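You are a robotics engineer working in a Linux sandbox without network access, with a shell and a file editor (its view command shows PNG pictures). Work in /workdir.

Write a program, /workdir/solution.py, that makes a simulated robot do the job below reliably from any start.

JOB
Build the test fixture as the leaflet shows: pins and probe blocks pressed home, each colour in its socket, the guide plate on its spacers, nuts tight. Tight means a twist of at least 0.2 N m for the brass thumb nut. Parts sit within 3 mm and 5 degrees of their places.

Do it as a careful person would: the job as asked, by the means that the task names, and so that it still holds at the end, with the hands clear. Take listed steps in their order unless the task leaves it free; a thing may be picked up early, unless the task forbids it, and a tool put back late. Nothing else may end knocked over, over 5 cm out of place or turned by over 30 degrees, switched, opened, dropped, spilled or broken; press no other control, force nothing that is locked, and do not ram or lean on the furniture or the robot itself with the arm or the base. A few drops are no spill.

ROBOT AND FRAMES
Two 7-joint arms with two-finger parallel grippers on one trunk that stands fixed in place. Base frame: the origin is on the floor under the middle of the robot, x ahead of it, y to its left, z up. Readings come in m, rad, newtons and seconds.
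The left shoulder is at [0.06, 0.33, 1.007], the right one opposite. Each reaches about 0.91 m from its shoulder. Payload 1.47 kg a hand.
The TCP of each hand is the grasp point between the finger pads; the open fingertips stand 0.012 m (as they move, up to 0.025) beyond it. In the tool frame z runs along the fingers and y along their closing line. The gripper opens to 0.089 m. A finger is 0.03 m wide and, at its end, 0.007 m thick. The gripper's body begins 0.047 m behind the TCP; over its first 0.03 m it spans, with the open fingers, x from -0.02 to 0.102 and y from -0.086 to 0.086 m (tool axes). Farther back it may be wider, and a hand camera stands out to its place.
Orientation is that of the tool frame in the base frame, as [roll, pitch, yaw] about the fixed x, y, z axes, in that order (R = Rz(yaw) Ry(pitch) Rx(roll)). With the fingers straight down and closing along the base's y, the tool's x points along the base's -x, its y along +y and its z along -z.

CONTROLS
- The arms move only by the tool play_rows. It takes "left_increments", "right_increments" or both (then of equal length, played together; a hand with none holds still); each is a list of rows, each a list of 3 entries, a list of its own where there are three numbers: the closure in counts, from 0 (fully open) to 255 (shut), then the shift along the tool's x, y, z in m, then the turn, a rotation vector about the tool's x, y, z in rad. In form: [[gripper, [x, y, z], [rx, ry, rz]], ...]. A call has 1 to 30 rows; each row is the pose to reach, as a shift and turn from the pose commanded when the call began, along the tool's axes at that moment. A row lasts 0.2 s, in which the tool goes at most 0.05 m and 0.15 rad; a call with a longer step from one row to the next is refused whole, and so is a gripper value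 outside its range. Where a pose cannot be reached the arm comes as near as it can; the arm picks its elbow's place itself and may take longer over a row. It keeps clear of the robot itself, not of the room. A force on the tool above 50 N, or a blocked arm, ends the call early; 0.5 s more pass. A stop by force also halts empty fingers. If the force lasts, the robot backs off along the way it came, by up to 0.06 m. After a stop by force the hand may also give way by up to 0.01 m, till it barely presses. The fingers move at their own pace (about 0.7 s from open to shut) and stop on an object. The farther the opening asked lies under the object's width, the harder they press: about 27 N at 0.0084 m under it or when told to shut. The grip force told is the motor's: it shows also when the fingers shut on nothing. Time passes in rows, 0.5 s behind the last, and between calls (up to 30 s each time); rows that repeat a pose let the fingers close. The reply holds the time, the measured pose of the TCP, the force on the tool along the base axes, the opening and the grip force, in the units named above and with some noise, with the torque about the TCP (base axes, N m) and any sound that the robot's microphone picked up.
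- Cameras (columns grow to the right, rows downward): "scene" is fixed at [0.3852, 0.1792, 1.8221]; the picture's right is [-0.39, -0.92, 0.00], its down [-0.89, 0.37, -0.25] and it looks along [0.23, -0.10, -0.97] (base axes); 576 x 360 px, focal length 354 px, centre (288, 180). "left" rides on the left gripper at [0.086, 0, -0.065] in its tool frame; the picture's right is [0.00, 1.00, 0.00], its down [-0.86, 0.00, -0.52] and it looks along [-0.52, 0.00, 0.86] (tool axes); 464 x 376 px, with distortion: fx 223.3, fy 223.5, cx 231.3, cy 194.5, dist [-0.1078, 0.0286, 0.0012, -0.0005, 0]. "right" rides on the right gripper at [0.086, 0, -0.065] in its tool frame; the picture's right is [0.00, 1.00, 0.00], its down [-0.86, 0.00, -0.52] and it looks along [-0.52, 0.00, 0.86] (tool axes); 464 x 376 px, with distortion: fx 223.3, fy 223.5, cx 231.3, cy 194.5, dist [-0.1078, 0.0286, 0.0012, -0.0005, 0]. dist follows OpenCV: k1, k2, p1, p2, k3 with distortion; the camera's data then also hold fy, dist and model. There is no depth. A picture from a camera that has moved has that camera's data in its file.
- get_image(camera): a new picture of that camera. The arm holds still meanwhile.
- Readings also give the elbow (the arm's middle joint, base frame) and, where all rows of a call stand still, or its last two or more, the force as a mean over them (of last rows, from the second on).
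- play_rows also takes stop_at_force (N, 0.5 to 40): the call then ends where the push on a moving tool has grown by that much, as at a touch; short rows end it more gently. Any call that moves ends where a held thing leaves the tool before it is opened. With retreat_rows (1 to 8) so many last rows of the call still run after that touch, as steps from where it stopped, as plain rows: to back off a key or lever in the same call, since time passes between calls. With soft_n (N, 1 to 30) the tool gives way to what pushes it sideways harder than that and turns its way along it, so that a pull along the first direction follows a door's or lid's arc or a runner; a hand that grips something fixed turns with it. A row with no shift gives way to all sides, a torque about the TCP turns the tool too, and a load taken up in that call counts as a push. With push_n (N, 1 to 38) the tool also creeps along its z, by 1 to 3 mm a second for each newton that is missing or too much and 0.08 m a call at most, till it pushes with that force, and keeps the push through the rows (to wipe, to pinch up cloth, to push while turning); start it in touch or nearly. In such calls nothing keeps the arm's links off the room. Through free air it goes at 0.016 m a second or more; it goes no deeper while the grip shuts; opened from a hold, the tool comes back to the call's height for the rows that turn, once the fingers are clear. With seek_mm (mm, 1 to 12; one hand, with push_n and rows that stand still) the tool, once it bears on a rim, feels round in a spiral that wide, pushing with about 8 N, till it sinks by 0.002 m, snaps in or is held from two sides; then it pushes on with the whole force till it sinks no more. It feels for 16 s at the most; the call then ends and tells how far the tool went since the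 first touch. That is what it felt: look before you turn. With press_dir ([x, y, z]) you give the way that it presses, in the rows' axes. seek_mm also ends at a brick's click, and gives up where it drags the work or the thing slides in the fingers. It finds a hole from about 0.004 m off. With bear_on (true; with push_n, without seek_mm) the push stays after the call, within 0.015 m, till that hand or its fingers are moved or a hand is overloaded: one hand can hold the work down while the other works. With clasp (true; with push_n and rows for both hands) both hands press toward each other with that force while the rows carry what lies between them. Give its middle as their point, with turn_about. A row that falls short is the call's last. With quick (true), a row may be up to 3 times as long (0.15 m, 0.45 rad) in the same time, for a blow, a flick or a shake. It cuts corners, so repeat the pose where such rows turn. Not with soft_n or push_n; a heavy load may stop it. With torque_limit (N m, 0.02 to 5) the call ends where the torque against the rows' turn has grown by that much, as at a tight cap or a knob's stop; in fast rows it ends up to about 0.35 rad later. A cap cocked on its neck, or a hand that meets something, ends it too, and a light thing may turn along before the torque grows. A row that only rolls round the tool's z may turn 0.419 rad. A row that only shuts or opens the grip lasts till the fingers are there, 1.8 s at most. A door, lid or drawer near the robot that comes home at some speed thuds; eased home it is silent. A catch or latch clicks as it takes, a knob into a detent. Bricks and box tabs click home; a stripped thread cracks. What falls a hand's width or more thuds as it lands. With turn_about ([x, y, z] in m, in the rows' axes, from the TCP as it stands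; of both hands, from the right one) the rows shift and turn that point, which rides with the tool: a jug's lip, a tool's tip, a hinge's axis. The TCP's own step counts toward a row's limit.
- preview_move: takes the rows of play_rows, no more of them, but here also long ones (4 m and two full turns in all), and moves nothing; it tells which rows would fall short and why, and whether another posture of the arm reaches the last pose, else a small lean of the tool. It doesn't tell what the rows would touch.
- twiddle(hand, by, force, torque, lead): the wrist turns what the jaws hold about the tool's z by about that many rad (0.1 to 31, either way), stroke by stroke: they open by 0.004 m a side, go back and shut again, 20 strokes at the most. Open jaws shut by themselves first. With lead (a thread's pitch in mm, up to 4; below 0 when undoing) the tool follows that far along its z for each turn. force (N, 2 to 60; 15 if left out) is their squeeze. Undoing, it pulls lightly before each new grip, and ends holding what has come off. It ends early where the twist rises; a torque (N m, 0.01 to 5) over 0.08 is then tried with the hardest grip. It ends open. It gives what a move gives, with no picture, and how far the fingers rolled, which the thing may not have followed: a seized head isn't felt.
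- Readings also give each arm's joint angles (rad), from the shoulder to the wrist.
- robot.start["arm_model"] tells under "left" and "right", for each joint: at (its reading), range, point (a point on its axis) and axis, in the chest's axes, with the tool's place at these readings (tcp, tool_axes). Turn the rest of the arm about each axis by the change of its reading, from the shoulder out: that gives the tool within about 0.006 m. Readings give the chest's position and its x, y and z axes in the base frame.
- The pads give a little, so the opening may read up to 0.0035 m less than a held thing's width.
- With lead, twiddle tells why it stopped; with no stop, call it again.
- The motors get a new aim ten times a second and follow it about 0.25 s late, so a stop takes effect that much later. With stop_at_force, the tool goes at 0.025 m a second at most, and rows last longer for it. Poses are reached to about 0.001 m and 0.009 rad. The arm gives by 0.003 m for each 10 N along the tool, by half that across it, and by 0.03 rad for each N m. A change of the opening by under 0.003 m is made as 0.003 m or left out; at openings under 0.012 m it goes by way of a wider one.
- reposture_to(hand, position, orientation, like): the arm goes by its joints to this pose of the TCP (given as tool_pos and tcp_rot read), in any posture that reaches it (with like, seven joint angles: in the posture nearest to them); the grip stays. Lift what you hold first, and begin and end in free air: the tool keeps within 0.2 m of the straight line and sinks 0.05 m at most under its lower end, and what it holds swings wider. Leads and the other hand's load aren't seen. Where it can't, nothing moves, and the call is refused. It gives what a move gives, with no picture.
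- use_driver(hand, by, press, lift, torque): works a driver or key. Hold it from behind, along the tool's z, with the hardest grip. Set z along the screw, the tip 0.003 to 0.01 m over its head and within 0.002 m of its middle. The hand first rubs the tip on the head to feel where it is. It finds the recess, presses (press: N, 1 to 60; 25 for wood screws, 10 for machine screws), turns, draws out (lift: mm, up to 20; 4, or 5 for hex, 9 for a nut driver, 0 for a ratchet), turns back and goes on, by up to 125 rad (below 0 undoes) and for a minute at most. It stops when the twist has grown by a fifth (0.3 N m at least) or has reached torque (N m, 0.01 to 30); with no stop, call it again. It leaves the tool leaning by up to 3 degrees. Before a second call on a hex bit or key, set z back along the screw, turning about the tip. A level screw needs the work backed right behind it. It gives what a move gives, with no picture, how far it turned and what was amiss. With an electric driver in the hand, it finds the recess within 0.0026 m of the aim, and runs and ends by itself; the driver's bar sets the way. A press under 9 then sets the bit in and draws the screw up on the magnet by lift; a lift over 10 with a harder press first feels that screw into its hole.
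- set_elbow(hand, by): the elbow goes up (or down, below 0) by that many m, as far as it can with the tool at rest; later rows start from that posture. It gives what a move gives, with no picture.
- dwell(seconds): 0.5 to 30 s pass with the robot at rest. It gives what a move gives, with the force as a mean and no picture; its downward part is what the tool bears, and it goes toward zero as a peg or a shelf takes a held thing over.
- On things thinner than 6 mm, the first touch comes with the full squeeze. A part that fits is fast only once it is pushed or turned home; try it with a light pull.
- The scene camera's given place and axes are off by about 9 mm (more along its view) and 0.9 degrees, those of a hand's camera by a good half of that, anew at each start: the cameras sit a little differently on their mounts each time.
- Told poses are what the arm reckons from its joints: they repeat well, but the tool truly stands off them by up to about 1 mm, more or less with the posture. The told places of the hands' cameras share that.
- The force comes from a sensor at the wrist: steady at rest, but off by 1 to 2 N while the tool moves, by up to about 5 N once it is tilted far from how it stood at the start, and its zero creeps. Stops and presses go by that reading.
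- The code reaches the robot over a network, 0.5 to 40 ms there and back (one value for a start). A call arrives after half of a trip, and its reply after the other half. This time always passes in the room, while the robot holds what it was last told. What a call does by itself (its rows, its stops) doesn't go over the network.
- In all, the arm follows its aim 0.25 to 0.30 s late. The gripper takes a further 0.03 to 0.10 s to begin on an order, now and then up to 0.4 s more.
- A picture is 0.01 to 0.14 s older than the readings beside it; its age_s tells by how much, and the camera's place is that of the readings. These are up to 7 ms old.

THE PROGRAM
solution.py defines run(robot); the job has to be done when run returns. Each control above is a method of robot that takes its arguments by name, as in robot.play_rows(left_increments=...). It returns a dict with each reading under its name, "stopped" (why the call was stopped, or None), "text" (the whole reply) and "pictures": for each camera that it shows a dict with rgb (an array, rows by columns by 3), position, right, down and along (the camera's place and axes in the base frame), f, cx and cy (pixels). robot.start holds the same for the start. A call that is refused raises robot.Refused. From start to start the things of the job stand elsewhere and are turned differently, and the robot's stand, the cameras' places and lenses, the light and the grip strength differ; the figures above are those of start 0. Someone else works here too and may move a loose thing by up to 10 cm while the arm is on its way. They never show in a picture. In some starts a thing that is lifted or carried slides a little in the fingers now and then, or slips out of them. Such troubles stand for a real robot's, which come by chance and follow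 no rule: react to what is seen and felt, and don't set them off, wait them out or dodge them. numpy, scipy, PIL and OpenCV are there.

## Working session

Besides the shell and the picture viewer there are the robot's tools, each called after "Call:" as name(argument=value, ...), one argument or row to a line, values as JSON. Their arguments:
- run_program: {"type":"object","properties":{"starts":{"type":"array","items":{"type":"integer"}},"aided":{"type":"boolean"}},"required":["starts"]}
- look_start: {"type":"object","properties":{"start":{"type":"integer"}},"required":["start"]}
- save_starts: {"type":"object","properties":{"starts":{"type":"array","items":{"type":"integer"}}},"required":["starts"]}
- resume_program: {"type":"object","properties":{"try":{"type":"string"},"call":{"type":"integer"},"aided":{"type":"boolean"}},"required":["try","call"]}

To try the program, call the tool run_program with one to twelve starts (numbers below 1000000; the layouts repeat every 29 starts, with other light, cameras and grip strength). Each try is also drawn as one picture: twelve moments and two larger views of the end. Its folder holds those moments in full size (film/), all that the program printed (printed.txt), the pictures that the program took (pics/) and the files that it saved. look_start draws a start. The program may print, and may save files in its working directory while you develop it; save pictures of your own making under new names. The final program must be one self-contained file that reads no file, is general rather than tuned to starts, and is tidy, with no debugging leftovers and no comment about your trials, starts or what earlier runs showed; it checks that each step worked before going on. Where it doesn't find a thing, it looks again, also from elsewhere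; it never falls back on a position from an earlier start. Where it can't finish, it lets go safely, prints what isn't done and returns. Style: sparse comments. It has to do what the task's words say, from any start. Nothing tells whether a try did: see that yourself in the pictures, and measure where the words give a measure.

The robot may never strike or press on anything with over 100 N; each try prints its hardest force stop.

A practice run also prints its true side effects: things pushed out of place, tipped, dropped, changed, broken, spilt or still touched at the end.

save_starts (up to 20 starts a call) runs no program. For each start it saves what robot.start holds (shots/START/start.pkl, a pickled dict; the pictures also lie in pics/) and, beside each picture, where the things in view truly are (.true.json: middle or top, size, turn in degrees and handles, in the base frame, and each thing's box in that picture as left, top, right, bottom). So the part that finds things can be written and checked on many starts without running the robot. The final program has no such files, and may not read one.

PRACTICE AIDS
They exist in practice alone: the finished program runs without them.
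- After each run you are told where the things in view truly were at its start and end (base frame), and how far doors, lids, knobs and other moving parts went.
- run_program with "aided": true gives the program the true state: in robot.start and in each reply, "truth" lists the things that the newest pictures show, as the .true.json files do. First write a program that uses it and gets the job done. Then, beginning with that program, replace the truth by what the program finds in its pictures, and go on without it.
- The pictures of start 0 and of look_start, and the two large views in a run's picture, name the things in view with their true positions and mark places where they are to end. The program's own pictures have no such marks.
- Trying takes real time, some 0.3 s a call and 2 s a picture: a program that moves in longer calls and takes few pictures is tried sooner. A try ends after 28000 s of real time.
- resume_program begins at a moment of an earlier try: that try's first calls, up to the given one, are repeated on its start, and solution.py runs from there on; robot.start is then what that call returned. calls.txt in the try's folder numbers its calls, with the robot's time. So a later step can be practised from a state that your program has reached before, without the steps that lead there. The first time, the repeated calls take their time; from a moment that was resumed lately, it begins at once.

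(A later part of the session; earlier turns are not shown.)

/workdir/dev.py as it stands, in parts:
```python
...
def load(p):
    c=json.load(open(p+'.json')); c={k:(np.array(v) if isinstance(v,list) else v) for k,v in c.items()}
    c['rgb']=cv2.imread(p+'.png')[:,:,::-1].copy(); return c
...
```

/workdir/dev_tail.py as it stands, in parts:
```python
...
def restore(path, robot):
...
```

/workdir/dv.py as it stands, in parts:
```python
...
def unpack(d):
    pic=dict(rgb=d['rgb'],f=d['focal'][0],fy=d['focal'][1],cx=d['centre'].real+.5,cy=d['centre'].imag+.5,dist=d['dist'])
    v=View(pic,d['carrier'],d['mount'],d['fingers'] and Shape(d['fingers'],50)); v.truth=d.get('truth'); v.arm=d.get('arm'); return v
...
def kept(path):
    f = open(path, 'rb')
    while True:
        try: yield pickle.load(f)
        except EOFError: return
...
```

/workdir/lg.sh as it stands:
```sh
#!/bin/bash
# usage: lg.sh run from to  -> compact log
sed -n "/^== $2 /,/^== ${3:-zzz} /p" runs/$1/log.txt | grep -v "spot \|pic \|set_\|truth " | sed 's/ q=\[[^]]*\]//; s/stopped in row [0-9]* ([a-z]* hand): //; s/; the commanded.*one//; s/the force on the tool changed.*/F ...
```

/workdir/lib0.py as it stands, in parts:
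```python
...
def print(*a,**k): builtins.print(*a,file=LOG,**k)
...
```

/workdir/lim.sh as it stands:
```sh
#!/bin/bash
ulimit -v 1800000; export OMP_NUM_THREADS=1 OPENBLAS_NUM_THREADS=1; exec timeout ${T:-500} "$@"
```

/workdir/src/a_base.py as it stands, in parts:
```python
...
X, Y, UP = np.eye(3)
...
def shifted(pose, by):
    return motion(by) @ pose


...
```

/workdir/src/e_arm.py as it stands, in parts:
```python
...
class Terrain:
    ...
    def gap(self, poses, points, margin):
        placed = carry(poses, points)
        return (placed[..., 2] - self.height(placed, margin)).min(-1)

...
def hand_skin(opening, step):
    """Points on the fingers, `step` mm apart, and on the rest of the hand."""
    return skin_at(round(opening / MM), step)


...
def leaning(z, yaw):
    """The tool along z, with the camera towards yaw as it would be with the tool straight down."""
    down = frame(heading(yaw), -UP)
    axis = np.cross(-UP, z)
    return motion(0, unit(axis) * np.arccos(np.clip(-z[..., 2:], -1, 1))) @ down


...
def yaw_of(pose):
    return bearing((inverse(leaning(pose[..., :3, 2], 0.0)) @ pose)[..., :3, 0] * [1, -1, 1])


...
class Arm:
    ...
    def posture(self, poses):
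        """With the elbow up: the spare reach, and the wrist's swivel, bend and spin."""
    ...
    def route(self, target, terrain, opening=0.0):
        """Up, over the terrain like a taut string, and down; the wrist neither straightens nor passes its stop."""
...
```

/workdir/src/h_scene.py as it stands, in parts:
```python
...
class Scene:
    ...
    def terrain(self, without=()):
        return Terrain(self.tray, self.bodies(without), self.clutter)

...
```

Call:
run_program(
  starts=[58,69,65,71,83,59],
  aided=true,
)

```text
start 58: the program ran to its end; ended at 537 s after 442 calls; force stops 0; side effects: none; picture: runs/037_start58/film.png
truly, at the start (base frame, m): green guide plate middle [0.75, 0.286, 0.784], turned -90.0 degrees; white spacer middle [0.655, 0.219, 0.774], turned -85.0 degrees; white spacer middle [0.629, 0.18, 0.774], turned -101.0 degrees; white spacer middle [0.499, 0.257, 0.766], turned 84.0 degrees; white spacer middle [0.627, 0.421, 0.766], turned -10.0 degrees; blue probe block middle [0.504, -0.057, 0.761], turned 130.0 degrees; red probe block middle [0.819, 0.095, 0.767], turned 129.0 degrees; blue probe block middle [0.634, -0.229, 0.767], turned -102.0 degrees; yellow probe block middle [0.808, -0.292, 0.767], turned 15.0 degrees; blue probe block middle [0.546, -0.251, 0.767], turned -20.0 degrees; red probe block middle [0.75, -0.327, 0.767], turned -80.0 degrees; red probe block middle [0.57, -0.354, 0.762], turned -75.0 degrees; yellow probe block middle [0.541, 0.019, 0.767], turned -54.0 degrees; yellow probe block middle [0.696, -0.116, 0.767], turned -29.0 degrees; tooling pin middle [0.686, -0.144, 0.765], turned 68.0 degrees; tooling pin middle [0.621, -0.189, 0.765], turned 13.0 degrees
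truly, at the end (base frame, m): green guide plate middle [0.75, 0.286, 0.784], turned -90.0 degrees; white spacer middle [0.655, 0.219, 0.774], turned -85.0 degrees; white spacer middle [0.629, 0.18, 0.774], turned -101.0 degrees; white spacer middle [0.499, 0.257, 0.766], turned 84.0 degrees; white spacer middle [0.627, 0.421, 0.766], turned -10.0 degrees; blue probe block middle [0.504, -0.057, 0.761], turned 129.0 degrees; red probe block middle [0.866, 0.075, 0.759], turned -14.0 degrees; blue probe block middle [0.634, -0.229, 0.767], turned -100.0 degrees; yellow probe block middle [0.808, -0.292, 0.767], turned 14.0 degrees; blue probe block middle [0.546, -0.251, 0.767], turned -20.0 degrees; red probe block middle [0.75, -0.327, 0.767], turned -78.0 degrees; red probe block middle [0.57, -0.354, 0.762], turned -77.0 degrees; yellow probe block middle [0.541, 0.019, 0.767], turned -52.0 degrees; yellow probe block middle [0.551, -0.122, 0.767], turned -30.0 degrees; tooling pin middle [0.568, 0.255, 0.765], turned 90.0 degrees; tooling pin middle [0.621, -0.189, 0.765], turned 13.0 degrees
Stopped: a pin could not be fitted. Not done: pin, pin, blue block, blue block, blue block, red block, red block, red block, yellow block, yellow block, yellow block, spacer, spacer, spacer, spacer, plate, nut, nut, nut, nut.
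t 537 real 714 cpu 126

start 69: the program ran to its end; ended at 2346 s after 1323 calls; force stops 0; side effects: none; picture: runs/037_start69/film.png
truly, at the start (base frame, m): green guide plate middle [0.75, 0.136, 0.784], turned -90.0 degrees; white spacer middle [0.563, -0.035, 0.774], turned -110.0 degrees; white spacer middle [0.537, 0.118, 0.774], turned -134.0 degrees; white spacer middle [0.535, -0.126, 0.774], turned -110.0 degrees; white spacer middle [0.657, 0.097, 0.774], turned -90.0 degrees; blue probe block middle [0.801, -0.009, 0.767], turned 40.0 degrees; red probe block middle [0.599, -0.354, 0.767], turned 178.0 degrees; blue probe block middle [0.628, -0.274, 0.767], turned -94.0 degrees; yellow probe block middle [0.794, -0.255, 0.767], turned 162.0 degrees; blue probe block middle [0.64, -0.483, 0.767], turned 151.0 degrees; red probe block middle [0.82, -0.127, 0.767], turned 136.0 degrees; red probe block middle [0.785, -0.339, 0.767], turned -137.0 degrees; yellow probe block middle [0.724, -0.272, 0.767], turned -175.0 degrees; yellow probe block middle [0.522, -0.316, 0.767], turned -18.0 degrees; tooling pin middle [0.677, -0.269, 0.765], turned 64.0 degrees; tooling pin middle [0.562, -0.46, 0.765], turned 114.0 degrees
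truly, at the end (base frame, m): green guide plate middle [0.694, -0.12, 0.85], turned -90.0 degrees; white spacer middle [0.751, -0.212, 0.82], turned -109.0 degrees; white spacer middle [0.636, -0.212, 0.82], turned -111.0 degrees; white spacer middle [0.637, -0.028, 0.82], turned -60.0 degrees; blue probe block middle [0.734, -0.078, 0.825], turned 89.0 degrees; red probe block middle [0.654, -0.078, 0.825], turned -90.0 degrees; yellow probe block middle [0.654, -0.12, 0.825], turned -91.0 degrees; blue probe block middle [0.694, -0.12, 0.824], turned -91.0 degrees; yellow probe block middle [0.694, -0.078, 0.825], turned -91.0 degrees; tooling pin middle [0.714, -0.05, 0.828], turned 96.0 degrees; brass thumb nut middle [0.75, -0.213, 0.85], turned 93.0 degrees; brass thumb nut middle [0.636, -0.212, 0.85], turned -135.0 degrees; brass thumb nut middle [0.752, -0.029, 0.85], turned -143.0 degrees; brass thumb nut middle [0.638, -0.028, 0.85], turned 65.0 degrees
The fixture is built.
t 2346 real 3597 cpu 440

start 65: the program ran to its end; ended at 1870 s after 1032 calls; force stops 0; side effects: none; picture: runs/037_start65/film.png
truly, at the start (base frame, m): green guide plate middle [0.75, 0.186, 0.784], turned -90.0 degrees; white spacer middle [0.601, 0.243, 0.774], turned 27.0 degrees; white spacer middle [0.593, 0.2, 0.774], turned 8.0 degrees; white spacer middle [0.584, -0.083, 0.774], turned -166.0 degrees; white spacer middle [0.526, 0.081, 0.774], turned -61.0 degrees; blue probe block middle [0.815, -0.337, 0.767], turned 51.0 degrees; red probe block middle [0.731, -0.458, 0.759], turned 48.0 degrees; blue probe block middle [0.621, -0.266, 0.767], turned -165.0 degrees; yellow probe block middle [0.494, -0.026, 0.759], turned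 174.0 degrees; blue probe block middle [0.636, -0.412, 0.767], turned -64.0 degrees; red probe block middle [0.819, -0.295, 0.767], turned 58.0 degrees; red probe block middle [0.776, -0.41, 0.767], turned -18.0 degrees; yellow probe block middle [0.57, -0.365, 0.767], turned 82.0 degrees; yellow probe block middle [0.612, -0.211, 0.767], turned -118.0 degrees; tooling pin middle [0.825, -0.084, 0.765], turned -173.0 degrees; tooling pin middle [0.81, -0.395, 0.765], turned 101.0 degrees
truly, at the end (base frame, m): green guide plate middle [0.694, -0.07, 0.85], turned -90.0 degrees; blue probe block middle [0.734, -0.112, 0.825], turned -90.0 degrees; red probe block middle [0.655, -0.028, 0.825], turned -90.0 degrees; yellow probe block middle [0.654, -0.112, 0.825], turned -178.0 degrees; red probe block middle [0.734, -0.07, 0.825], turned -92.0 degrees; yellow probe block middle [0.654, -0.07, 0.825], turned -91.0 degrees; yellow probe block middle [0.694, -0.028, 0.825], turned -89.0 degrees; tooling pin middle [0.714, 0.0, 0.828], turned 100.0 degrees; brass thumb nut middle [0.752, -0.162, 0.85], turned -160.0 degrees; brass thumb nut middle [0.638, -0.162, 0.85], turned 144.0 degrees; brass thumb nut middle [0.637, 0.022, 0.85], turned -138.0 degrees; brass thumb nut middle [0.751, 0.022, 0.85], turned 25.0 degrees
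The fixture is built.
t 1870 real 2805 cpu 237

start 71: the program ran to its end; ended at 1232 s after 741 calls; force stops 0; side effects: fx pin1 on the floor; picture: runs/037_start71/film.png
truly, at the start (base frame, m): green guide plate middle [0.6, 0.186, 0.784], turned -90.0 degrees; white spacer middle [0.467, 0.173, 0.774], turned 13.0 degrees; white spacer middle [0.664, -0.013, 0.774], turned 148.0 degrees; white spacer middle [0.385, 0.021, 0.774], turned -63.0 degrees; white spacer middle [0.396, -0.201, 0.774], turned -108.0 degrees; blue probe block middle [0.544, -0.238, 0.767], turned -88.0 degrees; red probe block middle [0.407, -0.281, 0.767], turned -67.0 degrees; blue probe block middle [0.655, -0.353, 0.767], turned -61.0 degrees; yellow probe block middle [0.404, -0.421, 0.767], turned -44.0 degrees; blue probe block middle [0.481, -0.433, 0.767], turned 174.0 degrees; red probe block middle [0.662, -0.234, 0.767], turned -121.0 degrees; red probe block middle [0.444, -0.308, 0.767], turned -166.0 degrees; yellow probe block middle [0.525, -0.452, 0.759], turned 14.0 degrees; yellow probe block middle [0.707, -0.392, 0.759], turned 27.0 degrees; tooling pin middle [0.647, -0.448, 0.757], turned 15.0 degrees; tooling pin middle [0.344, -0.223, 0.757], turned 103.0 degrees
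truly, at the end (base frame, m): green guide plate middle [0.6, 0.186, 0.784], turned -90.0 degrees; white spacer middle [0.467, 0.173, 0.774], turned 13.0 degrees; white spacer middle [0.664, -0.013, 0.774], turned 148.0 degrees; white spacer middle [0.385, 0.021, 0.774], turned -63.0 degrees; white spacer middle [0.396, -0.201, 0.774], turned -108.0 degrees; blue probe block middle [0.544, -0.238, 0.767], turned -88.0 degrees; red probe block middle [0.407, -0.281, 0.767], turned -67.0 degrees; blue probe block middle [0.655, -0.353, 0.767], turned -61.0 degrees; yellow probe block middle [0.404, -0.421, 0.767], turned -44.0 degrees; blue probe block middle [0.481, -0.433, 0.767], turned 174.0 degrees; red probe block middle [0.662, -0.234, 0.767], turned -121.0 degrees; red probe block middle [0.444, -0.308, 0.767], turned -167.0 degrees; yellow probe block middle [0.525, -0.452, 0.759], turned 14.0 degrees; yellow probe block middle [0.707, -0.392, 0.759], turned 27.0 degrees; brass thumb nut middle [0.4, 0.217, 0.766], turned 150.0 degrees; brass thumb nut middle [0.503, 0.279, 0.766], turned -170.0 degrees
Stopped: no loose pin was found. Not done: pin, blue block, blue block, blue block, red block, red block, red block, yellow block, yellow block, yellow block, spacer, spacer, spacer, spacer, plate, nut, nut, nut, nut.
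t 1232 real 1945 cpu 625

start 83: the program ran to its end; ended at 1962 s after 1065 calls; force stops 0; side effects: none; picture: runs/037_start83/film.png
truly, at the start (base frame, m): green guide plate middle [0.75, 0.136, 0.784], turned -90.0 degrees; white spacer middle [0.589, 0.157, 0.774], turned 59.0 degrees; white spacer middle [0.629, 0.27, 0.766], turned 66.0 degrees; white spacer middle [0.501, -0.231, 0.766], turned -153.0 degrees; white spacer middle [0.527, 0.272, 0.759], turned 0.0 degrees; blue probe block middle [0.703, -0.497, 0.762], turned -99.0 degrees; red probe block middle [0.84, -0.401, 0.766], turned 6.0 degrees; blue probe block middle [0.581, -0.48, 0.767], turned 118.0 degrees; yellow probe block middle [0.754, -0.467, 0.767], turned 142.0 degrees; blue probe block middle [0.571, -0.331, 0.767], turned -124.0 degrees; red probe block middle [0.828, -0.272, 0.767], turned 27.0 degrees; red probe block middle [0.601, -0.294, 0.767], turned -85.0 degrees; yellow probe block middle [0.509, -0.432, 0.765], turned -180.0 degrees; yellow probe block middle [0.66, -0.5, 0.761], turned -130.0 degrees; tooling pin middle [0.651, -0.374, 0.768], turned 170.0 degrees; tooling pin middle [0.554, -0.439, 0.765], turned 15.0 degrees
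truly, at the end (base frame, m): green guide plate middle [0.695, -0.12, 0.85], turned -90.0 degrees; white spacer middle [0.638, -0.028, 0.82], turned 60.0 degrees; white spacer middle [0.637, -0.212, 0.82], turned 95.0 degrees; blue probe block middle [0.694, -0.12, 0.825], turned -90.0 degrees; red probe block middle [0.654, -0.078, 0.824], turned 88.0 degrees; yellow probe block middle [0.654, -0.12, 0.824], turned -91.0 degrees; blue probe block middle [0.734, -0.162, 0.825], turned -90.0 degrees; red probe block middle [0.695, -0.162, 0.824], turned -90.0 degrees; red probe block middle [0.734, -0.12, 0.825], turned -91.0 degrees; yellow probe block middle [0.694, -0.078, 0.825], turned -90.0 degrees; tooling pin middle [0.675, -0.19, 0.828], turned -137.0 degrees; tooling pin middle [0.714, -0.05, 0.829], turned 83.0 degrees; brass thumb nut middle [0.637, -0.028, 0.85], turned -115.0 degrees; brass thumb nut middle [0.752, -0.212, 0.85], turned 159.0 degrees; brass thumb nut middle [0.751, -0.028, 0.85], turned -104.0 degrees; brass thumb nut middle [0.638, -0.212, 0.85], turned 137.0 degrees
The fixture is built.
t 1962 real 3044 cpu 352

start 59: the program ran to its end; ended at 1812 s after 1008 calls; force stops 0; side effects: none; picture: runs/037_start59/film.png
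truly, at the start (base frame, m): green guide plate middle [0.7, 0.136, 0.784], turned -90.0 degrees; white spacer middle [0.548, 0.264, 0.766], turned 0.0 degrees; white spacer middle [0.523, 0.11, 0.774], turned 144.0 degrees; white spacer middle [0.52, -0.225, 0.774], turned 43.0 degrees; white spacer middle [0.538, -0.036, 0.774], turned 18.0 degrees; blue probe block middle [0.447, -0.412, 0.76], turned 160.0 degrees; red probe block middle [0.673, -0.48, 0.767], turned 91.0 degrees; blue probe block middle [0.669, -0.266, 0.767], turned -38.0 degrees; yellow probe block middle [0.577, -0.387, 0.767], turned 28.0 degrees; blue probe block middle [0.671, -0.332, 0.767], turned -179.0 degrees; red probe block middle [0.446, -0.274, 0.759], turned 147.0 degrees; red probe block middle [0.576, -0.503, 0.759], turned 10.0 degrees; yellow probe block middle [0.576, -0.428, 0.767], turned 151.0 degrees; yellow probe block middle [0.469, -0.159, 0.767], turned 179.0 degrees; tooling pin middle [0.745, -0.469, 0.765], turned 165.0 degrees; tooling pin middle [0.756, -0.243, 0.765], turned 142.0 degrees
truly, at the end (base frame, m): green guide plate middle [0.7, 0.136, 0.784], turned -90.0 degrees; white spacer middle [0.548, 0.264, 0.766], turned 0.0 degrees; white spacer middle [0.523, 0.11, 0.774], turned 144.0 degrees; white spacer middle [0.52, -0.225, 0.774], turned 42.0 degrees; white spacer middle [0.538, -0.036, 0.774], turned 18.0 degrees; blue probe block middle [0.645, -0.12, 0.825], turned 90.0 degrees; red probe block middle [0.685, -0.12, 0.825], turned -89.0 degrees; blue probe block middle [0.685, -0.078, 0.825], turned -180.0 degrees; yellow probe block middle [0.645, -0.078, 0.825], turned -91.0 degrees; blue probe block middle [0.684, -0.162, 0.825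], turned -90.0 degrees; red probe block middle [0.605, -0.078, 0.824], turned 0.0 degrees; red probe block middle [0.644, -0.162, 0.825], turned -90.0 degrees; yellow probe block middle [0.605, -0.12, 0.824], turned -91.0 degrees; yellow probe block middle [0.469, -0.159, 0.767], turned -178.0 degrees; tooling pin middle [0.625, -0.19, 0.828], turned -105.0 degrees; tooling pin middle [0.665, -0.05, 0.828], turned 83.0 degrees
Stopped: no loose yellow block was found. Not done: yellow block, spacer, spacer, spacer, spacer, plate, nut, nut, nut, nut.
t 1812 real 2502 cpu 662
```

```bash
cd /workdir; W=170 ./lg.sh 037_start58 0 | head -120; grep -n ">> plan" runs/037_start58/log.txt | head -4
```

```text
== 0 call 125 t=203 real=375
   fixture [ 0.1 -0.1 -0. ] [  0.   -0.  -17.8] 0.76 2032
   seen [('pin', [-34.0, -186.0, -39.0], 0.28)]
>> plan pin [ -34. -186.  -39.] rR32.1skew15[a-70 x-12 d4]
   confirm pin [ 0.8  0.8 -0.2] [-0.5 -1.1 -2.1] 0.4
   approach off [-0.1 -0.3  0.2]
   in hand [-1.   0.3 -0. ] [-0.   0.3 -0.9] 0.41
   lowered 0.2 [ 0.  -0.2]
   confirm pin [ 0.6 -0.4  0.5] [-0.  -1.   1.2] 0.39
>> plan pin [-170.  175.  -39.] lR26.4[a-90 x-0 d4]
   confirm pin [-0.1  0.2  0.6] [-0.  -0.3  0.9] 0.46
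   approach off [-0.1 -0.  -0.2]
   in hand [-1.  -0.3  0. ] [-0.  -0.6 -0.5] 0.54
   lowered 0.0 [0.4 0.8]
   confirm pin [0.7 0.8 0.4] [-0.  -0.4  0.1] 0.47
>> plan pin [-150.  216.  -39.] lR25.6[a-90 x-0 d4]
   confirm pin [-0.2  0.6  0.5] [-0.  -0.5  1.6] 0.47
   approach off [-0.9 -0.7 -0.3]
   in hand [-1.1 -0.3 -0. ] [-0.  -1.  -0.2] 0.49
   lowered 0.2 [1.  0.9]
   confirm pin [1.1 1.7 0.4] [-0.  -0.  -0.3] 0.48
>> plan pin [-169.  177.  -39.] lR25.7[a-90 x-0 d4]
   confirm pin [ 0.1 -0.3  0.7] [-0.  -1.  -0.4] 0.5
   approach off [-1.  -0.  -0.2]
   in hand [-0.4 -0.2 -0. ] [-0.  -0.9 -0.3] 0.53
   lowered -0.0 [0.6 0.7]
   confirm pin [0.9 1.  0.4] [0.  0.1 0.6] 0.47
>> plan pin [-150.  217.  -39.] lR25.6[a-90 x-0 d4]
   confirm pin [-0.  -0.2  0.6] [-0.  -0.3  1.1] 0.5
   approach off [ 0.1 -0.5 -0.2]
   in hand [-0.5 -0.4 -0. ] [-0. -1.  0.] 0.47
   lowered 0.1 [ 0.5 -0.3]
   confirm pin [0.9 0.1 0.3] [-0.  -0.7  0.2] 0.5
>> plan pin [-170.  176.  -39.] lR25.7[a-90 x-0 d4]
   confirm pin [0.3 0.2 0.7] [ 0.   0.  -0.5] 0.47
   approach off [-0.8 -0.3 -0.2]
   in hand [-0.8 -0.3  0. ] [-0.  -0.7 -0.3] 0.52
   lowered -0.2 [-0.9 -0.1]
   confirm pin [-0.5 -0.1  0.6] [-0.  -0.1 -1.1] 0.48
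>> plan pin [-151.  215.  -39.] lR25.6[a-90 x-0 d4]
   confirm pin [-0.2 -0.5  0.3] [-0.  -0.2  0.5] 0.5
   approach off [0.1 0.3 0.1]
   in hand [ 0.3 -0.4 -0. ] [-0.  -1.  -0.3] 0.52
   lowered 0.1 [0.7 0.4]
   confirm pin [1.3 0.5 0.4] [-0.  -1.4  0. ] 0.5
>> plan pin [-169.  176.  -39.] lR25.7[a-90 x-0 d4]
   confirm pin [0.3 0.  0.2] [-0.  -2.2 -1.3] 0.46
   approach off [-0.7 -0.3 -0.5]
   in hand [-0.7 -0.3 -0. ] [-0.  -1.4 -0.7] 0.51
   lowered 0.4 [0.5 0.3]
   confirm pin [0.6 0.8 0.3] [-0.  -1.3  0.6] 0.51
>> plan pin [-150.  216.  -39.] lR25.6[a-90 x-0 d4]
   confirm pin [-0.3 -0.5  0.5] [-0.  -0.9  1.9] 0.49
   approach off [-0.6  0.3 -0.6]
   in hand [ 0.1 -0.4 -0. ] [-0.  -1.1  0.3] 0.51
   lowered 0.1 [-0.   0.6]
   confirm pin [0.3 1.6 0.4] [-0.  -0.8 -0. ] 0.48
>> plan pin [-170.  177.  -39.] lR25.7[a-90 x-0 d4]
   confirm pin [-0.3 -0.7  0.7] [-0.  -1.3 -0.6] 0.5
   approach off [-0.4 -0.8 -0.3]
   in hand [-0.2 -0.2 -0. ] [ 0.  -1.  -0.3] 0.5
   lowered -0.1 [-0.4 -1. ]
   confirm pin [ 0.1 -1.2  0.7] [-0.  -0.8 -0.9] 0.53
>> plan pin [-150.  214.  -39.] lR25.6[a-90 x-0 d4]
   confirm pin [-0.2  0.1  0.5] [-0.  -0.5  0.1] 0.5
   approach off [ 0.3  0.1 -0.1]
   in hand [-1.4 -0.3  0. ] [-0.  -1.1 -0.3] 0.48
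   lowered 0.1 [0.7 0.1]
   confirm pin [1.  0.6 0.3] [-0.  -1.9  0.6] 0.48
>> plan pin [-170.  176.  -39.] lR25.7[a-90 x-0 d4]
   confirm pin [-0.  -0.4  0.6] [-0.  -0.8 -1.3] 0.45
   approach off [-0.4  0.4 -0.6]
   in hand [-1.8 -0.3  0. ] [-0.  -0.3 -0.6] 0.51
   lowered -1.0 [0.5 0.1]
   confirm pin [2.  0.8 0.5] [0.  0.2 0.8] 0.47
>> plan pin [-148.  216.  -39.] lR25.6[a-90 x-0 d4]
   confirm pin [ 0.2 -0.1  0.4] [-0.  -0.3  0.5] 0.49
   approach off [-0.9  0.4 -0.4]
   in hand [-0.6 -0.4 -0. ] [-0.  -1.1 -0.4] 0.48
   lowered 0.1 [ 0.9 -0. ]
   confirm pin [1.4 0.3 0.4] [-0.  -0.2 -0.4] 0.46
>> plan pin [-169.  176.  -39.] lR25.7[a-90 x-0 d4]
   confirm pin [0.3 0.4 0.7] [-0.  -0.7 -0.8] 0.47
   approach off [-0.9  0.2 -0.6]
   in hand [-0.8 -0.3 -0. ] [-0.  -0.5 -0.4] 0.54
   lowered -0.0 [0.1 0.2]
   confirm pin [0.5 0.3 0.5] [-0.  -0.9  0.3] 0.49
>> plan pin [-150.  216.  -39.] lR25.6[a-90 x-0 d4]
   confirm pin [ 0.2 -0.1  0.6] [-0.  -1.1  0.1] 0.5
   approach off [-0.9  0.4 -0.2]
   in hand [ 0.2 -0.4 -0. ] [-0.  -0.9 -0.1] 0.51
   lowered -0.2 [-0.4 -0.3]
   confirm pin [0.4 0.3 0.6] [-0.  -1.2 -0.5] 0.5
>> plan pin [-170.  176.  -39.] lR25.7[a-90 x-0 d4]
   confirm pin [-0.2  0.1  0.4] [-0.  -0.7 -0.5] 0.49
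   approach off [-0.1  0.3  0. ]
   in hand [-0.8 -0.3  0. ] [ 0.  -0.8 -0.5] 0.52
   lowered -0.1 [0.4 0.4]
   confirm pin [0.5 0.5 0.4] [-0.  -0.4  0.5] 0.48
>> plan pin [-150.  216.  -39.] lR25.6[a-90 x-0 d4]
   confirm pin [0.1 0.4 0.5] [-0.  -0.5  1.3] 0.52
   approach off [-0.6  0.1 -0.4]
   in hand [-1.5 -0.3  0. ] [-0.  -0.8  0.1] 0.53
   lowered -1.1 [-0.4 -0. ]
   confirm pin [1.  0.5 0.5] [-0.  -0.8 -1.2] 0.52
>> plan pin [-170.  176.  -39.] lR25.7[a-90 x-0 d4]
   confirm pin [-0.1  0.1  0.4] [-0.  -0.1  0. ] 0.48
   approach off [-0.4 -0.1 -0.1]
   in hand [-0.2 -0.3 -0. ] [-0.  -0.6 -0.8] 0.51
   lowered -0.1 [-0.4 -0.2]
   confirm pin [-0.2  0.8  0.4] [-0.  -0.4 -0. ] 0.5
Traceback (most recent call last):
  File "solution.py", line 1882, in run
    assemble(scene, steps)
    ~~~~~~~~^^^^^^^^^^^^^^
  File "solution.py", line 1856, in assemble
    fit_part(scene, *steps[0])
    ~~~~~~~~^^^^^^^^^^^^^^^^^^
  File "solution.py", line 1842, in fit_part
    raise Unfinished(f'a {name} could not be fitted')
114:>> plan yellow block [   4. -147.  -37.] rR4.7[a-90 x12 d-1t]
150:>> plan red block [122.  68. -37.] NONE
160:>> plan red block [122.  68. -37.] lR8.8[a110 x-4 d-2t]
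195:>> plan pin [ -34. -186.  -39.] rR32.1skew15[a-70 x-12 d4]
```

```bash
cd /workdir && sed -n '108,195p' runs/037_start58/log.txt | grep -v "spot \|pic \|set_" | sed 's/ q=\[[^]]*\]//; s/stopped in row [0-9]* ([a-z]* hand): //; s/; the commanded.*one//; s/the force on the tool changed.*/FORCE/' | cut -c1-170
```

```text
  #76 t=137 r play 1 p=[0.6873, -0.1372, 0.839] op=0.0888 F=[0.6, 0.3, -0.2]  
   fixture [ 0.4 -0.1 -0. ] [-0.   -0.   -0.06] 0.78 1662
   seen [('yellow block', [4.0, -147.0, -37.0], 0.45), ('pin', [-2.0, -177.0, -39.0], 0.31)]
>> plan yellow block [   4. -147.  -37.] rR4.7[a-90 x12 d-1t]
  #78 t=145 r play 16 p=[0.6884, -0.1116, 0.8367] op=0.0248 F=[-0.1, 0.1, -0.2]  
  #80 t=147 r play 1 p=[0.6889, -0.1118, 0.8369] op=0.0248 F=[0.3, 0.0, 0.2]  
      truth confirm [-1.7  0.   0.5] tilt 90 vs 90
   confirm yellow block [ 0.2 -0.6  0.1] [0.9 1.9 0.8] 0.58
  #82 t=148 r play 2 p=[0.6893, -0.1128, 0.824] op=0.0248 F=[0.2, 0.3, -0.2]  
  #83 t=150 r play 2 stop_at_force=5 p=[0.689, -0.1124, 0.7914] op=0.0248 F=[0.2, 0.3, -0.2]  
   approach off [ 0.1 -0.4 -0.5]
  #84 t=151 r play 1 p=[0.6891, -0.1124, 0.7915] op=0.0179 F=[0.2, 0.3, -0.1]  
  #85 t=152 r play 2 p=[0.6889, -0.1119, 0.8173] op=0.0179 F=[0.3, 0.1, -0.6]  
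  #86 t=154 r play 9 p=[0.5444, -0.1191, 0.8031] op=0.0179 F=[0.0, -0.1, -0.2]  
  #87 t=155 r play 1 p=[0.5446, -0.1191, 0.8035] op=0.0179 F=[0.1, -0.2, -0.2]  
      truth hand [-2.2  0.5  0.5] tilt 90 vs 90
   in hand [ 0.3 -0.5 -0. ] [-0.4 -0.3  1.5] 0.49
  #89 t=156 r play 2 p=[0.5443, -0.1186, 0.7965] op=0.0179 F=[0.3, 0.0, -0.3]  
  #90 t=157 r play 2 stop_at_force=4 p=[0.5446, -0.1188, 0.7917] op=0.0179 F=[-0.1, -0.3, 0.3] FORCE
   lowered 0.2 [ 0.3 -0.1]
  #91 t=158 r play 1 p=[0.5446, -0.1188, 0.7916] op=0.0259 F=[0.0, -0.3, -0.3]  
  #92 t=159 r play 3 p=[0.5445, -0.1188, 0.8367] op=0.0259 F=[0.0, 0.4, -0.4]  
  #93 t=160 r play 1 p=[0.5446, -0.1188, 0.8364] op=0.0259 F=[0.0, 0.4, -0.4]  
      truth confirm [-1.9  1.7  0.7] tilt 90 vs 90
   confirm yellow block [-0.4  0.4  0.1] [ 1.4  1.6 -1.2] 0.61
   ahead red block [122.  68. -37.] 100.0
  #95 t=163 r play 13 p=[0.7783, 0.0413, 0.8432] op=0.0888 F=[0.0, -0.8, -2.2]  
  #96 t=164 r play 1 p=[0.778, 0.041, 0.8427] op=0.0888 F=[0.0, -1.3, -1.8]  
  #98 t=166 r play 8 p=[0.7454, 0.0712, 0.8923] op=0.0888 F=[0.0, -0.7, -1.5]  
  #99 t=167 r play 1 p=[0.7457, 0.0709, 0.8923] op=0.0888 F=[0.0, -0.7, -1.5]  
   fixture [ 0.4 -0.1  0.1] [-0. -0. -0.] 0.76 2133
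   seen [('red block', [122.0, 68.0, -37.0], 0.43)]
>> plan red block [122.  68. -37.] NONE
  #101 t=173 r play 8 p=[0.7783, 0.0411, 0.8426] op=0.0888 F=[0.4, -2.0, -2.1]  
  #102 t=173 r play 1 p=[0.7782, 0.041, 0.8424] op=0.0888 F=[0.3, -1.0, -1.6]  
  #104 t=176 r play 8 p=[0.7455, 0.0713, 0.8916] op=0.0888 F=[0.6, -0.9, -1.9]  
  #105 t=176 r play 1 p=[0.7457, 0.0711, 0.8914] op=0.0888 F=[0.5, -0.8, -1.8]  
   fixture [ 0.5 -0.4  0.4] [-0.   -0.    0.09] 0.77 2118
   seen [('red block', [122.0, 68.0, -37.0], 0.42)]
>> plan red block [122.  68. -37.] lR8.8[a110 x-4 d-2t]
  #107 t=183 r play 20 p=[0.2282, -0.5013, 1.0557] op=0.0888 F=[-0.1, 0.1, -0.5]  
  #108 t=184 r play 1 p=[0.2285, -0.5012, 1.0556] op=0.0888 F=[0.0, 0.1, -0.7]  
  #109 t=185 r play 1 p=[0.2285, -0.5012, 1.0556] op=0.0888 F=[-0.1, 0.0, -0.5]  
  #110 t=186 r play 1 p=[0.2283, -0.4996, 1.0564] op=0.0888 F=[0.2, 0.2, -0.6]  
  #111 t=190 l play 19 p=[0.8139, 0.1006, 0.8398] op=0.0248 F=[0.2, 0.2, -0.1]  
  #112 t=191 l play 1 p=[0.8139, 0.1007, 0.84] op=0.0248 F=[0.2, 0.8, -0.1]  
  #113 t=191 l play 1 p=[0.8143, 0.1025, 0.8395] op=0.0248 F=[0.0, 0.2, 0.1]  
  #114 t=192 l play 1 p=[0.8142, 0.1025, 0.8396] op=0.0248 F=[0.2, 0.1, 0.3]  
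   confirm red block [5.1 8.3 0.2] [-1.   0.4 -6.8] 0.03
  #116 t=194 l play 3 p=[0.8134, 0.1025, 0.8848] op=0.0248 F=[0.6, 0.3, -0.6]  
  #117 t=196 l play 10 p=[0.7801, 0.1313, 0.8556] op=0.0883 F=[0.1, 0.1, -0.1]  
  #118 t=197 l play 1 p=[0.7802, 0.1313, 0.8559] op=0.0883 F=[0.0, 0.1, 0.0]  
  #120 t=199 l play 6 p=[0.7637, 0.1058, 0.8537] op=0.0883 F=[0.7, 0.4, 0.1]  
  #121 t=200 l play 1 p=[0.7637, 0.1058, 0.8536] op=0.0883 F=[0.5, 0.3, 0.2]  
   fixture [ 1.2 -0.1 -0.2] [-0.   -0.    0.11] 0.07 2607
  #123 t=202 l play 6 p=[0.6952, 0.059, 0.9997] op=0.0883 F=[0.1, 0.3, -0.5]  
  #124 t=203 l play 1 p=[0.6955, 0.0594, 0.9999] op=0.0883 F=[0.0, -0.4, -0.1]  
   fixture anew [30.8  9.3  0.1] [  0.2    0.02 -17.75] 0.75 2688
   seen []
== 0 call 125 t=203 real=375
  #126 t=212 l play 7 p=[0.6643, -0.1167, 0.8276] op=0.0883 F=[0.4, 0.5, 0.3]  
  #127 t=213 l play 1 p=[0.6643, -0.1169, 0.8285] op=0.0883 F=[0.4, 0.1, 0.2]  
  #129 t=215 l play 10 p=[0.6847, -0.1181, 0.8348] op=0.0883 F=[0.2, 0.1, 0.3]  
  #130 t=216 l play 1 p=[0.6847, -0.1181, 0.8345] op=0.0883 F=[0.4, -0.2, 0.4]  
   fixture [ 0.1 -0.1 -0. ] [  0.   -0.  -17.8] 0.76 2032
   seen [('pin', [-34.0, -186.0, -39.0], 0.28)]
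>> plan pin [ -34. -186.  -39.] rR32.1skew15[a-70 x-12 d4]
```

View /workdir/runs/037_start58/film.png

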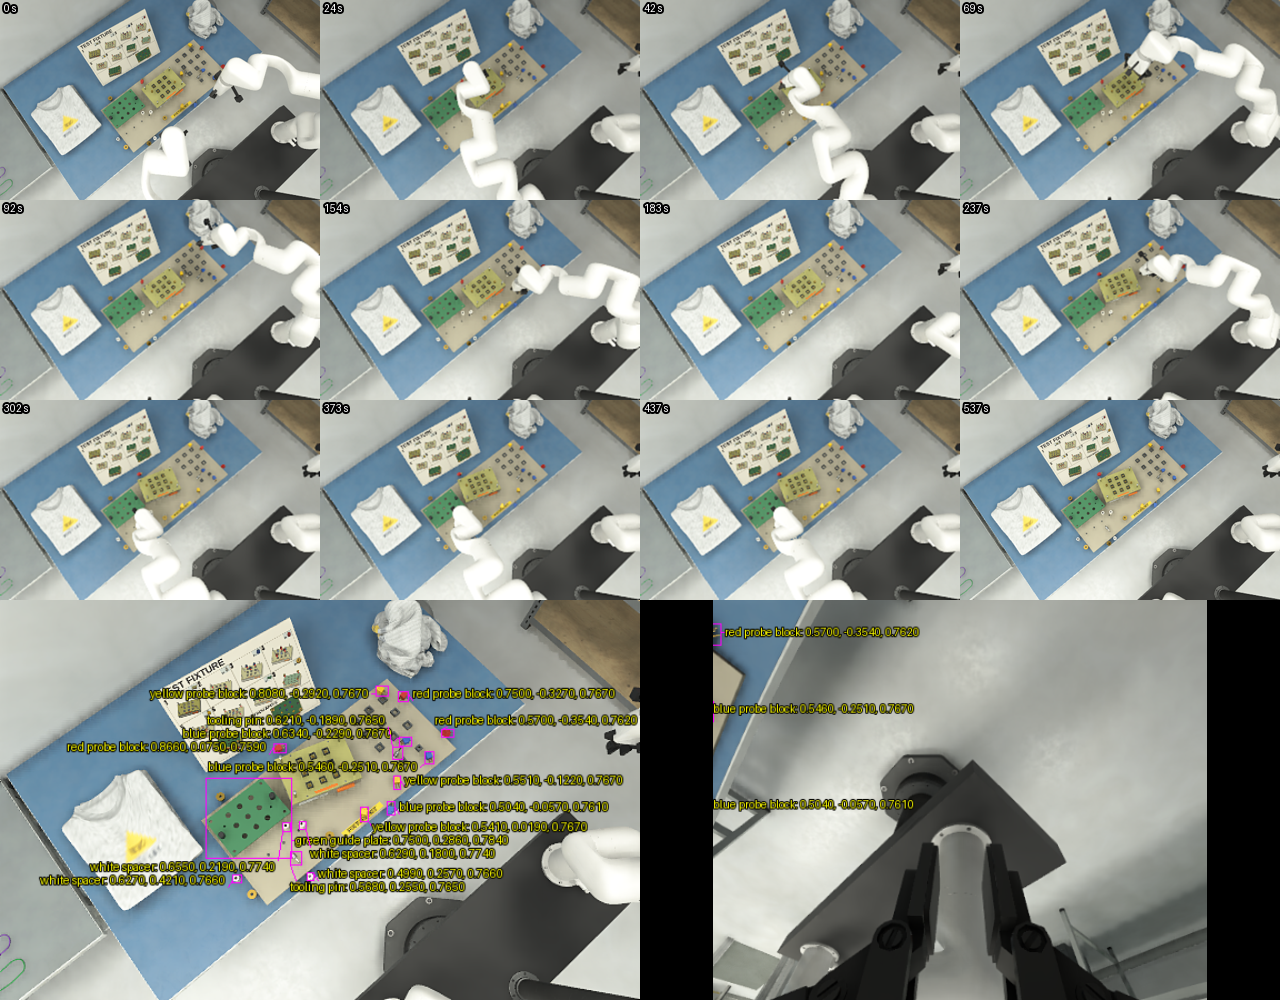

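```bash
cd /workdir && sed -n '108,116p' runs/037_start58/calls.txt | cut -c1-400; grep -n "#11[0-6] \|#9[0-9] t=.* l \|#[0-9]* t=[0-9]* l " runs/037_start58/log.txt | sed -n '1,200p' | awk -F'#' '{split($2,a," "); if (a[1]+0>=30 && a[1]+0<=118) print $0}' | cut -c1-200; grep -n "l play" runs/035_start29/log.txt | sed -n '20,45p' | cut -c1-200
```

```text
108 184.0 s play_rows
109 184.8 s play_rows
110 185.5 s play_rows
111 189.9 s play_rows
112 190.7 s play_rows
113 191.4 s play_rows
114 192.2 s play_rows
115 192.2 s get_image
116 193.6 s play_rows
32:  #31 t=51 l play 6 p=[0.5335, 0.3879, 0.9282] op=0.0888 F=[-0.3, 0.3, 0.3] q=[0.0, -0.1, -0.2, 2.4, 0.3, 0.5, -0.8]  
33:  #32 t=52 l play 1 p=[0.5336, 0.3882, 0.9281] op=0.0888 F=[-0.2, 0.5, -0.1] q=[0.0, -0.1, -0.2, 2.4, 0.3, 0.5, -0.8]  
35:  #34 t=54 l play 10 p=[0.5198, 0.2525, 0.928] op=0.0888 F=[0.3, 0.4, -0.1] q=[0.2, -0.2, -0.1, 2.5, 0.2, 0.5, 0.0]  
36:  #35 t=55 l play 1 p=[0.5199, 0.2526, 0.9277] op=0.0888 F=[0.3, 0.4, 0.0] q=[0.2, -0.2, -0.1, 2.5, 0.2, 0.5, 0.0]  
38:  #37 t=57 l play 5 p=[0.5413, 0.0886, 0.9351] op=0.0888 F=[0.4, 0.2, 0.1] q=[0.3, 0.1, 0.2, 2.0, -0.2, 0.8, 0.6]  
39:  #38 t=58 l play 1 p=[0.5418, 0.0896, 0.935] op=0.0888 F=[0.4, 0.4, 0.4] q=[0.3, 0.1, 0.2, 2.0, -0.2, 0.8, 0.6]  
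41:  #40 t=64 l play 14 p=[0.2296, 0.5, 1.0565] op=0.0888 F=[0.2, 0.1, 0.0] q=[-0.2, -0.9, -0.4, 2.4, -0.3, 1.6, 0.4]  
164:  #110 t=186 r play 1 p=[0.2283, -0.4996, 1.0564] op=0.0888 F=[0.2, 0.2, -0.6] q=[-0.1, -1.0, -0.4, 2.4, -0.4, 1.6, 0.5]  
165:  #111 t=190 l play 19 p=[0.8139, 0.1006, 0.8398] op=0.0248 F=[0.2, 0.2, -0.1] q=[0.3, 1.2, -0.1, 0.6, 0.3, 1.1, -0.7]  
166:  #112 t=191 l play 1 p=[0.8139, 0.1007, 0.84] op=0.0248 F=[0.2, 0.8, -0.1] q=[0.3, 1.2, -0.1, 0.6, 0.3, 1.1, -0.7]  
167:  #113 t=191 l play 1 p=[0.8143, 0.1025, 0.8395] op=0.0248 F=[0.0, 0.2, 0.1] q=[0.3, 1.2, -0.1, 0.6, 0.3, 1.1, -0.7]  
168:  #114 t=192 l play 1 p=[0.8142, 0.1025, 0.8396] op=0.0248 F=[0.2, 0.1, 0.3] q=[0.3, 1.2, -0.1, 0.6, 0.3, 1.1, -0.7]  
169:  #115 pic left
171:  #116 t=194 l play 3 p=[0.8134, 0.1025, 0.8848] op=0.0248 F=[0.6, 0.3, -0.6] q=[0.2, 1.2, -0.0, 0.4, 0.3, 1.2, -0.7]  
172:  #117 t=196 l play 10 p=[0.7801, 0.1313, 0.8556] op=0.0883 F=[0.1, 0.1, -0.1] q=[0.3, 0.9, -0.1, 1.1, 0.5, 0.9, -0.0]  
173:  #118 t=197 l play 1 p=[0.7802, 0.1313, 0.8559] op=0.0883 F=[0.0, 0.1, 0.0] q=[0.3, 0.9, -0.1, 1.1, 0.5, 0.9, -0.0]  
34:  #33 t=52 l play 1 p=[0.5139, 0.2586, 0.9338] op=0.0888 F=[0.7, 0.0, 0.0] q=[-0.0, -0.2, 0.1, 2.5, 0.2, 0.5, -0.0]  
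36:  #35 t=54 l play 6 p=[0.5373, 0.0942, 0.9424] op=0.0888 F=[0.5, 0.1, -0.1] q=[0.1, 0.1, 0.4, 2.0, -0.2, 0.8, 0.6]  
37:  #36 t=54 l play 1 p=[0.5379, 0.0945, 0.9428] op=0.0888 F=[0.5, 0.0, -0.1] q=[0.1, 0.1, 0.4, 2.0, -0.2, 0.8, 0.6]  
39:  #38 t=59 l play 14 p=[0.2295, 0.4996, 1.0569] op=0.0888 F=[0.0, -0.1, 0.0] q=[-0.3, -0.9, -0.3, 2.4, -0.2, 1.6, 0.3]  
119:  #79 t=147 l play 19 p=[0.8128, 0.1012, 0.838] op=0.0235 F=[0.7, 0.0, -0.1] q=[0.2, 1.2, 0.1, 0.6, 0.1, 1.0, -0.7]  
120:  #80 t=148 l play 1 p=[0.813, 0.1016, 0.8383] op=0.0235 F=[0.6, -0.2, 0.0] q=[0.2, 1.2, 0.1, 0.6, 0.1, 1.0, -0.7]  
123:  #82 t=149 l play 3 p=[0.8119, 0.102, 0.8839] op=0.0235 F=[0.6, 0.1, -0.3] q=[0.2, 1.2, 0.1, 0.5, 0.1, 1.2, -0.6]  
124:  #83 t=152 l play 11 p=[0.7759, 0.1174, 0.8361] op=0.0888 F=[0.2, 0.1, -0.1] q=[0.2, 1.1, 0.0, 0.8, 0.1, 1.1, 0.2]  
125:  #84 t=153 l play 1 p=[0.7758, 0.1174, 0.8358] op=0.0888 F=[0.1, -0.1, -0.4] q=[0.2, 1.1, 0.0, 0.8, 0.1, 1.1, 0.2]  
127:  #86 t=155 l play 8 p=[0.7678, 0.1023, 0.8653] op=0.0888 F=[0.5, -0.3, 0.1] q=[0.4, 0.9, -0.1, 1.1, -0.3, 0.9, -0.2]  
128:  #87 t=156 l play 1 p=[0.7677, 0.1024, 0.8648] op=0.0888 F=[0.5, -0.2, 0.0] q=[0.4, 0.9, -0.1, 1.1, -0.3, 0.8, -0.2]  
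137:  #89 t=172 l play 3 p=[0.8009, 0.109, 0.8542] op=0.0888 F=[0.7, -0.7, 0.1] q=[0.3, 1.0, 0.0, 1.0, -0.2, 0.8, -0.3]  
138:  #90 t=173 l play 1 p=[0.8009, 0.1091, 0.8544] op=0.0888 F=[0.6, -0.3, 0.0] q=[0.3, 1.0, 0.0, 1.0, -0.2, 0.8, -0.3]  
140:  #92 t=176 l play 9 p=[0.8046, 0.1448, 0.8424] op=0.0888 F=[1.0, -0.4, -0.3] q=[-0.0, 1.0, 0.3, 1.1, 0.3, 0.8, -0.1]  
141:  #93 t=176 l play 1 p=[0.8045, 0.1449, 0.8419] op=0.0888 F=[0.9, -0.2, -0.2] q=[-0.0, 1.0, 0.3, 1.1, 0.3, 0.8, -0.1]  
151:  #95 t=195 l play 11 p=[0.6533, -0.1154, 0.8305] op=0.0888 F=[0.9, -0.1, 0.1] q=[0.7, 0.9, 0.0, 1.2, -0.4, 0.8, -0.1]  
152:  #96 t=196 l play 1 p=[0.6533, -0.1153, 0.8307] op=0.0888 F=[0.7, -0.1, 0.0] q=[0.7, 0.9, 0.0, 1.2, -0.4, 0.8, -0.1]  
154:  #98 t=200 l play 17 p=[0.6447, -0.1647, 0.83] op=0.0888 F=[0.6, -0.4, 0.0] q=[0.9, 1.0, -0.3, 1.1, 0.1, 0.7, 1.8]  
155:  #99 t=200 l play 1 p=[0.6446, -0.1645, 0.8295] op=0.0888 F=[0.5, -0.2, 0.2] q=[0.9, 1.0, -0.3, 1.1, 0.1, 0.7, 1.8]  
160:  #101 t=206 l play 3 p=[0.6506, -0.1438, 0.8281] op=0.0888 F=[0.5, -0.4, 0.0] q=[0.9, 1.0, -0.3, 1.1, 0.0, 0.8, 1.8]  
161:  #102 t=207 l play 1 p=[0.6506, -0.1438, 0.828] op=0.0888 F=[0.7, -0.3, 0.0] q=[0.9, 1.0, -0.3, 1.1, 0.0, 0.8, 1.8]  
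163:  #104 t=211 l play 17 p=[0.6617, -0.0948, 0.8365] op=0.0888 F=[0.6, -0.1, 0.2] q=[0.7, 1.0, -0.0, 1.0, -0.4, 1.0, -0.2]  
164:  #105 t=212 l play 1 p=[0.6617, -0.0948, 0.8365] op=0.0888 F=[0.6, -0.3, 0.2] q=[0.7, 1.0, -0.0, 1.0, -0.4, 1.0, -0.2]  
170:  #107 t=219 l play 19 p=[0.2299, 0.5, 1.0569] op=0.0888 F=[0.4, 0.1, 0.2] q=[-0.0, -1.0, -0.5, 2.4, -0.4, 1.6, 0.5]  
257:  #167 t=296 l play 21 p=[0.5684, 0.1875, 0.8309] op=0.0163 F=[-0.3, 0.1, 0.3] q=[0.4, 0.4, -0.1, 2.0, -0.1, 0.8, -1.5]  
258:  #168 t=296 l play 1 p=[0.5683, 0.1877, 0.8312] op=0.0163 F=[-0.2, 0.0, 0.3] q=[0.4, 0.4, -0.1, 2.0, -0.1, 0.8, -1.5]  
```

```bash
cd /workdir && ls runs/037_start58/pics | grep -i "1[01][0-9]_" | head -20; cat > q6.py <<'EOF'
from dv import *
sc=restore('runs/037_start58/snap_0.pkl',None); sc.fixture=sc.tray
arm=sc.arms[0]
ks=[k for k in kept('runs/037_start58') if k['n']==115]
print(len(ks)); v=unpack(ks[0]['view']) if isinstance(ks[0]['view'],dict) else ks[0]['view']
target=v.carrier; print(target)
arm.aim=arm.pose=shifted(leaning(-UP, arm.side * 0.8), arm.shoulder + [0.17, arm.side * 0.17, 0.05]); arm.opening=.0888; arm.last_joint=-0.4; arm.load=arm.load[:0]
T=sc.terrain(); rows=np.array(arm.route(target,T,.0248))
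for k,r in enumerate(rows):
    op=.0888 if k<len(rows)//2+4 else .0248
    pts=np.concatenate(hand_skin(op,4))
    print(k,((r[:3,3]-sc.fixture[:3,3])*1e3).round(), r[:3,2].round(2), 'yaw',round(float(np.degrees(yaw_of(r)))), 'gap',[round(float(T.gap(r,pts,m))*1e3) for m in (0,4,8,15,25)], np.round(arm.posture(r[None]),2).ravel())
EOF
grep -n "def kept" -A8 dv.py; ./lim.sh python3 q6.py
```

```text
106_right.json
106_right.png
112_right.json
112_right.png
116_right.json
116_right.png
119_right.json
119_right.png
49:def kept(path):
50-    f = open(path, 'rb')
51-    while True:
52-        try: yield pickle.load(f)
53-        except EOFError: return
54-import re as _re
55-def runview(run,call,sc):
56-    ns=[int(m) for m in _re.findall(r'#(\d+) pic',open(f'/workdir/runs/{run}/log.txt').read())]
57-    fs=sorted((f for f in glob.glob(f'/workdir/runs/{run}/pics/*.png') if not f.split('/')[-1].startswith('000')),key=lambda f:int(f.split('/')[-1].split('_')[0]))Traceback (most recent call last):
  File "/workdir/q6.py", line 4, in <module>
    ks=[k for k in kept('runs/037_start58') if k['n']==115]
                   ~~~~^^^^^^^^^^^^^^^^^^^^
  File "/workdir/dv.py", line 50, in kept
    f = open(path, 'rb')
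IsADirectoryError: [Errno 21] Is a directory: 'runs/037_start58'
```

```bash
cd /workdir && sed -i "s#kept('runs/037_start58')#kept('runs/037_start58/kept.pkl')#" q6.py && ./lim.sh python3 q6.py
```

```text
1
[[ 0.62 -0.75  0.23  0.81]
 [-0.7  -0.66 -0.26  0.1 ]
 [ 0.34  0.   -0.94  0.84]
 [ 0.    0.    0.    1.  ]]
0 [-432.  448.  241.] [ 0.01 -0.01 -1.  ] yaw 40 gap [282, 282, 282, 282, 282] [ 0.32  0.02  1.47 -0.06]
1 [-400.  426.  229.] [ 0.03 -0.03 -1.  ] yaw 35 gap [269, 269, 269, 269, 269] [ 0.32  0.04  1.4  -0.09]
2 [-367.  403.  216.] [ 0.04 -0.04 -1.  ] yaw 30 gap [255, 255, 255, 255, 255] [ 0.32  0.06  1.32 -0.1 ]
3 [-334.  381.  205.] [ 0.05 -0.06 -1.  ] yaw 25 gap [242, 242, 242, 242, 242] [ 0.31  0.08  1.24 -0.09]
4 [-301.  358.  192.] [ 0.06 -0.07 -1.  ] yaw 19 gap [229, 229, 229, 229, 229] [ 0.31  0.09  1.16 -0.07]
5 [-268.  336.  180.] [ 0.08 -0.09 -0.99] yaw 14 gap [216, 216, 216, 216, 216] [ 0.3   0.11  1.08 -0.04]
6 [-235.  313.  167.] [ 0.09 -0.1  -0.99] yaw 8 gap [203, 203, 190, 189, 189] [0.28 0.13 1.   0.01]
7 [-203.  291.  156.] [ 0.1  -0.12 -0.99] yaw 3 gap [183, 173, 172, 171, 171] [0.27 0.15 0.94 0.06]
8 [-169.  269.  143.] [ 0.12 -0.13 -0.98] yaw -2 gap [169, 158, 158, 158, 158] [0.25 0.17 0.88 0.12]
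9 [-137.  247.  131.] [ 0.13 -0.15 -0.98] yaw -7 gap [157, 157, 157, 157, 157] [0.22 0.19 0.84 0.19]
10 [-103.  224.  119.] [ 0.14 -0.16 -0.98] yaw -13 gap [144, 144, 140, 139, 128] [0.2  0.21 0.81 0.26]
11 [-71. 202. 107.] [ 0.15 -0.18 -0.97] yaw -18 gap [116, 115, 113, 112, 110] [0.17 0.22 0.79 0.33]
12 [-37. 179.  94.] [ 0.17 -0.19 -0.97] yaw -24 gap [97, 97, 97, 91, 76] [0.15 0.23 0.78 0.41]
13 [ -5. 157.  82.] [ 0.18 -0.21 -0.96] yaw -29 gap [80, 80, 80, 80, 60] [0.12 0.24 0.78 0.48]
14 [ 29. 134.  70.] [ 0.19 -0.22 -0.96] yaw -34 gap [49, 47, 45, 43, -4] [0.09 0.25 0.8  0.55]
15 [ 61. 112.  58.] [ 0.2  -0.23 -0.95] yaw -39 gap [-17, -19, -21, -22, -22] [0.06 0.25 0.84 0.61]
16 [95. 89. 45.] [ 0.22 -0.25 -0.94] yaw -45 gap [24, 10, -3, -35, -35] [0.03 0.24 0.92 0.67]
17 [112.  77.  38.] [ 0.22 -0.26 -0.94] yaw -48 gap [47, 47, 23, 10, -8] [0.01 0.23 1.   0.69]
18 [118.  73.  36.] [ 0.23 -0.26 -0.94] yaw -49 gap [54, 45, 45, 21, -7] [0.   0.23 1.06 0.69]
```

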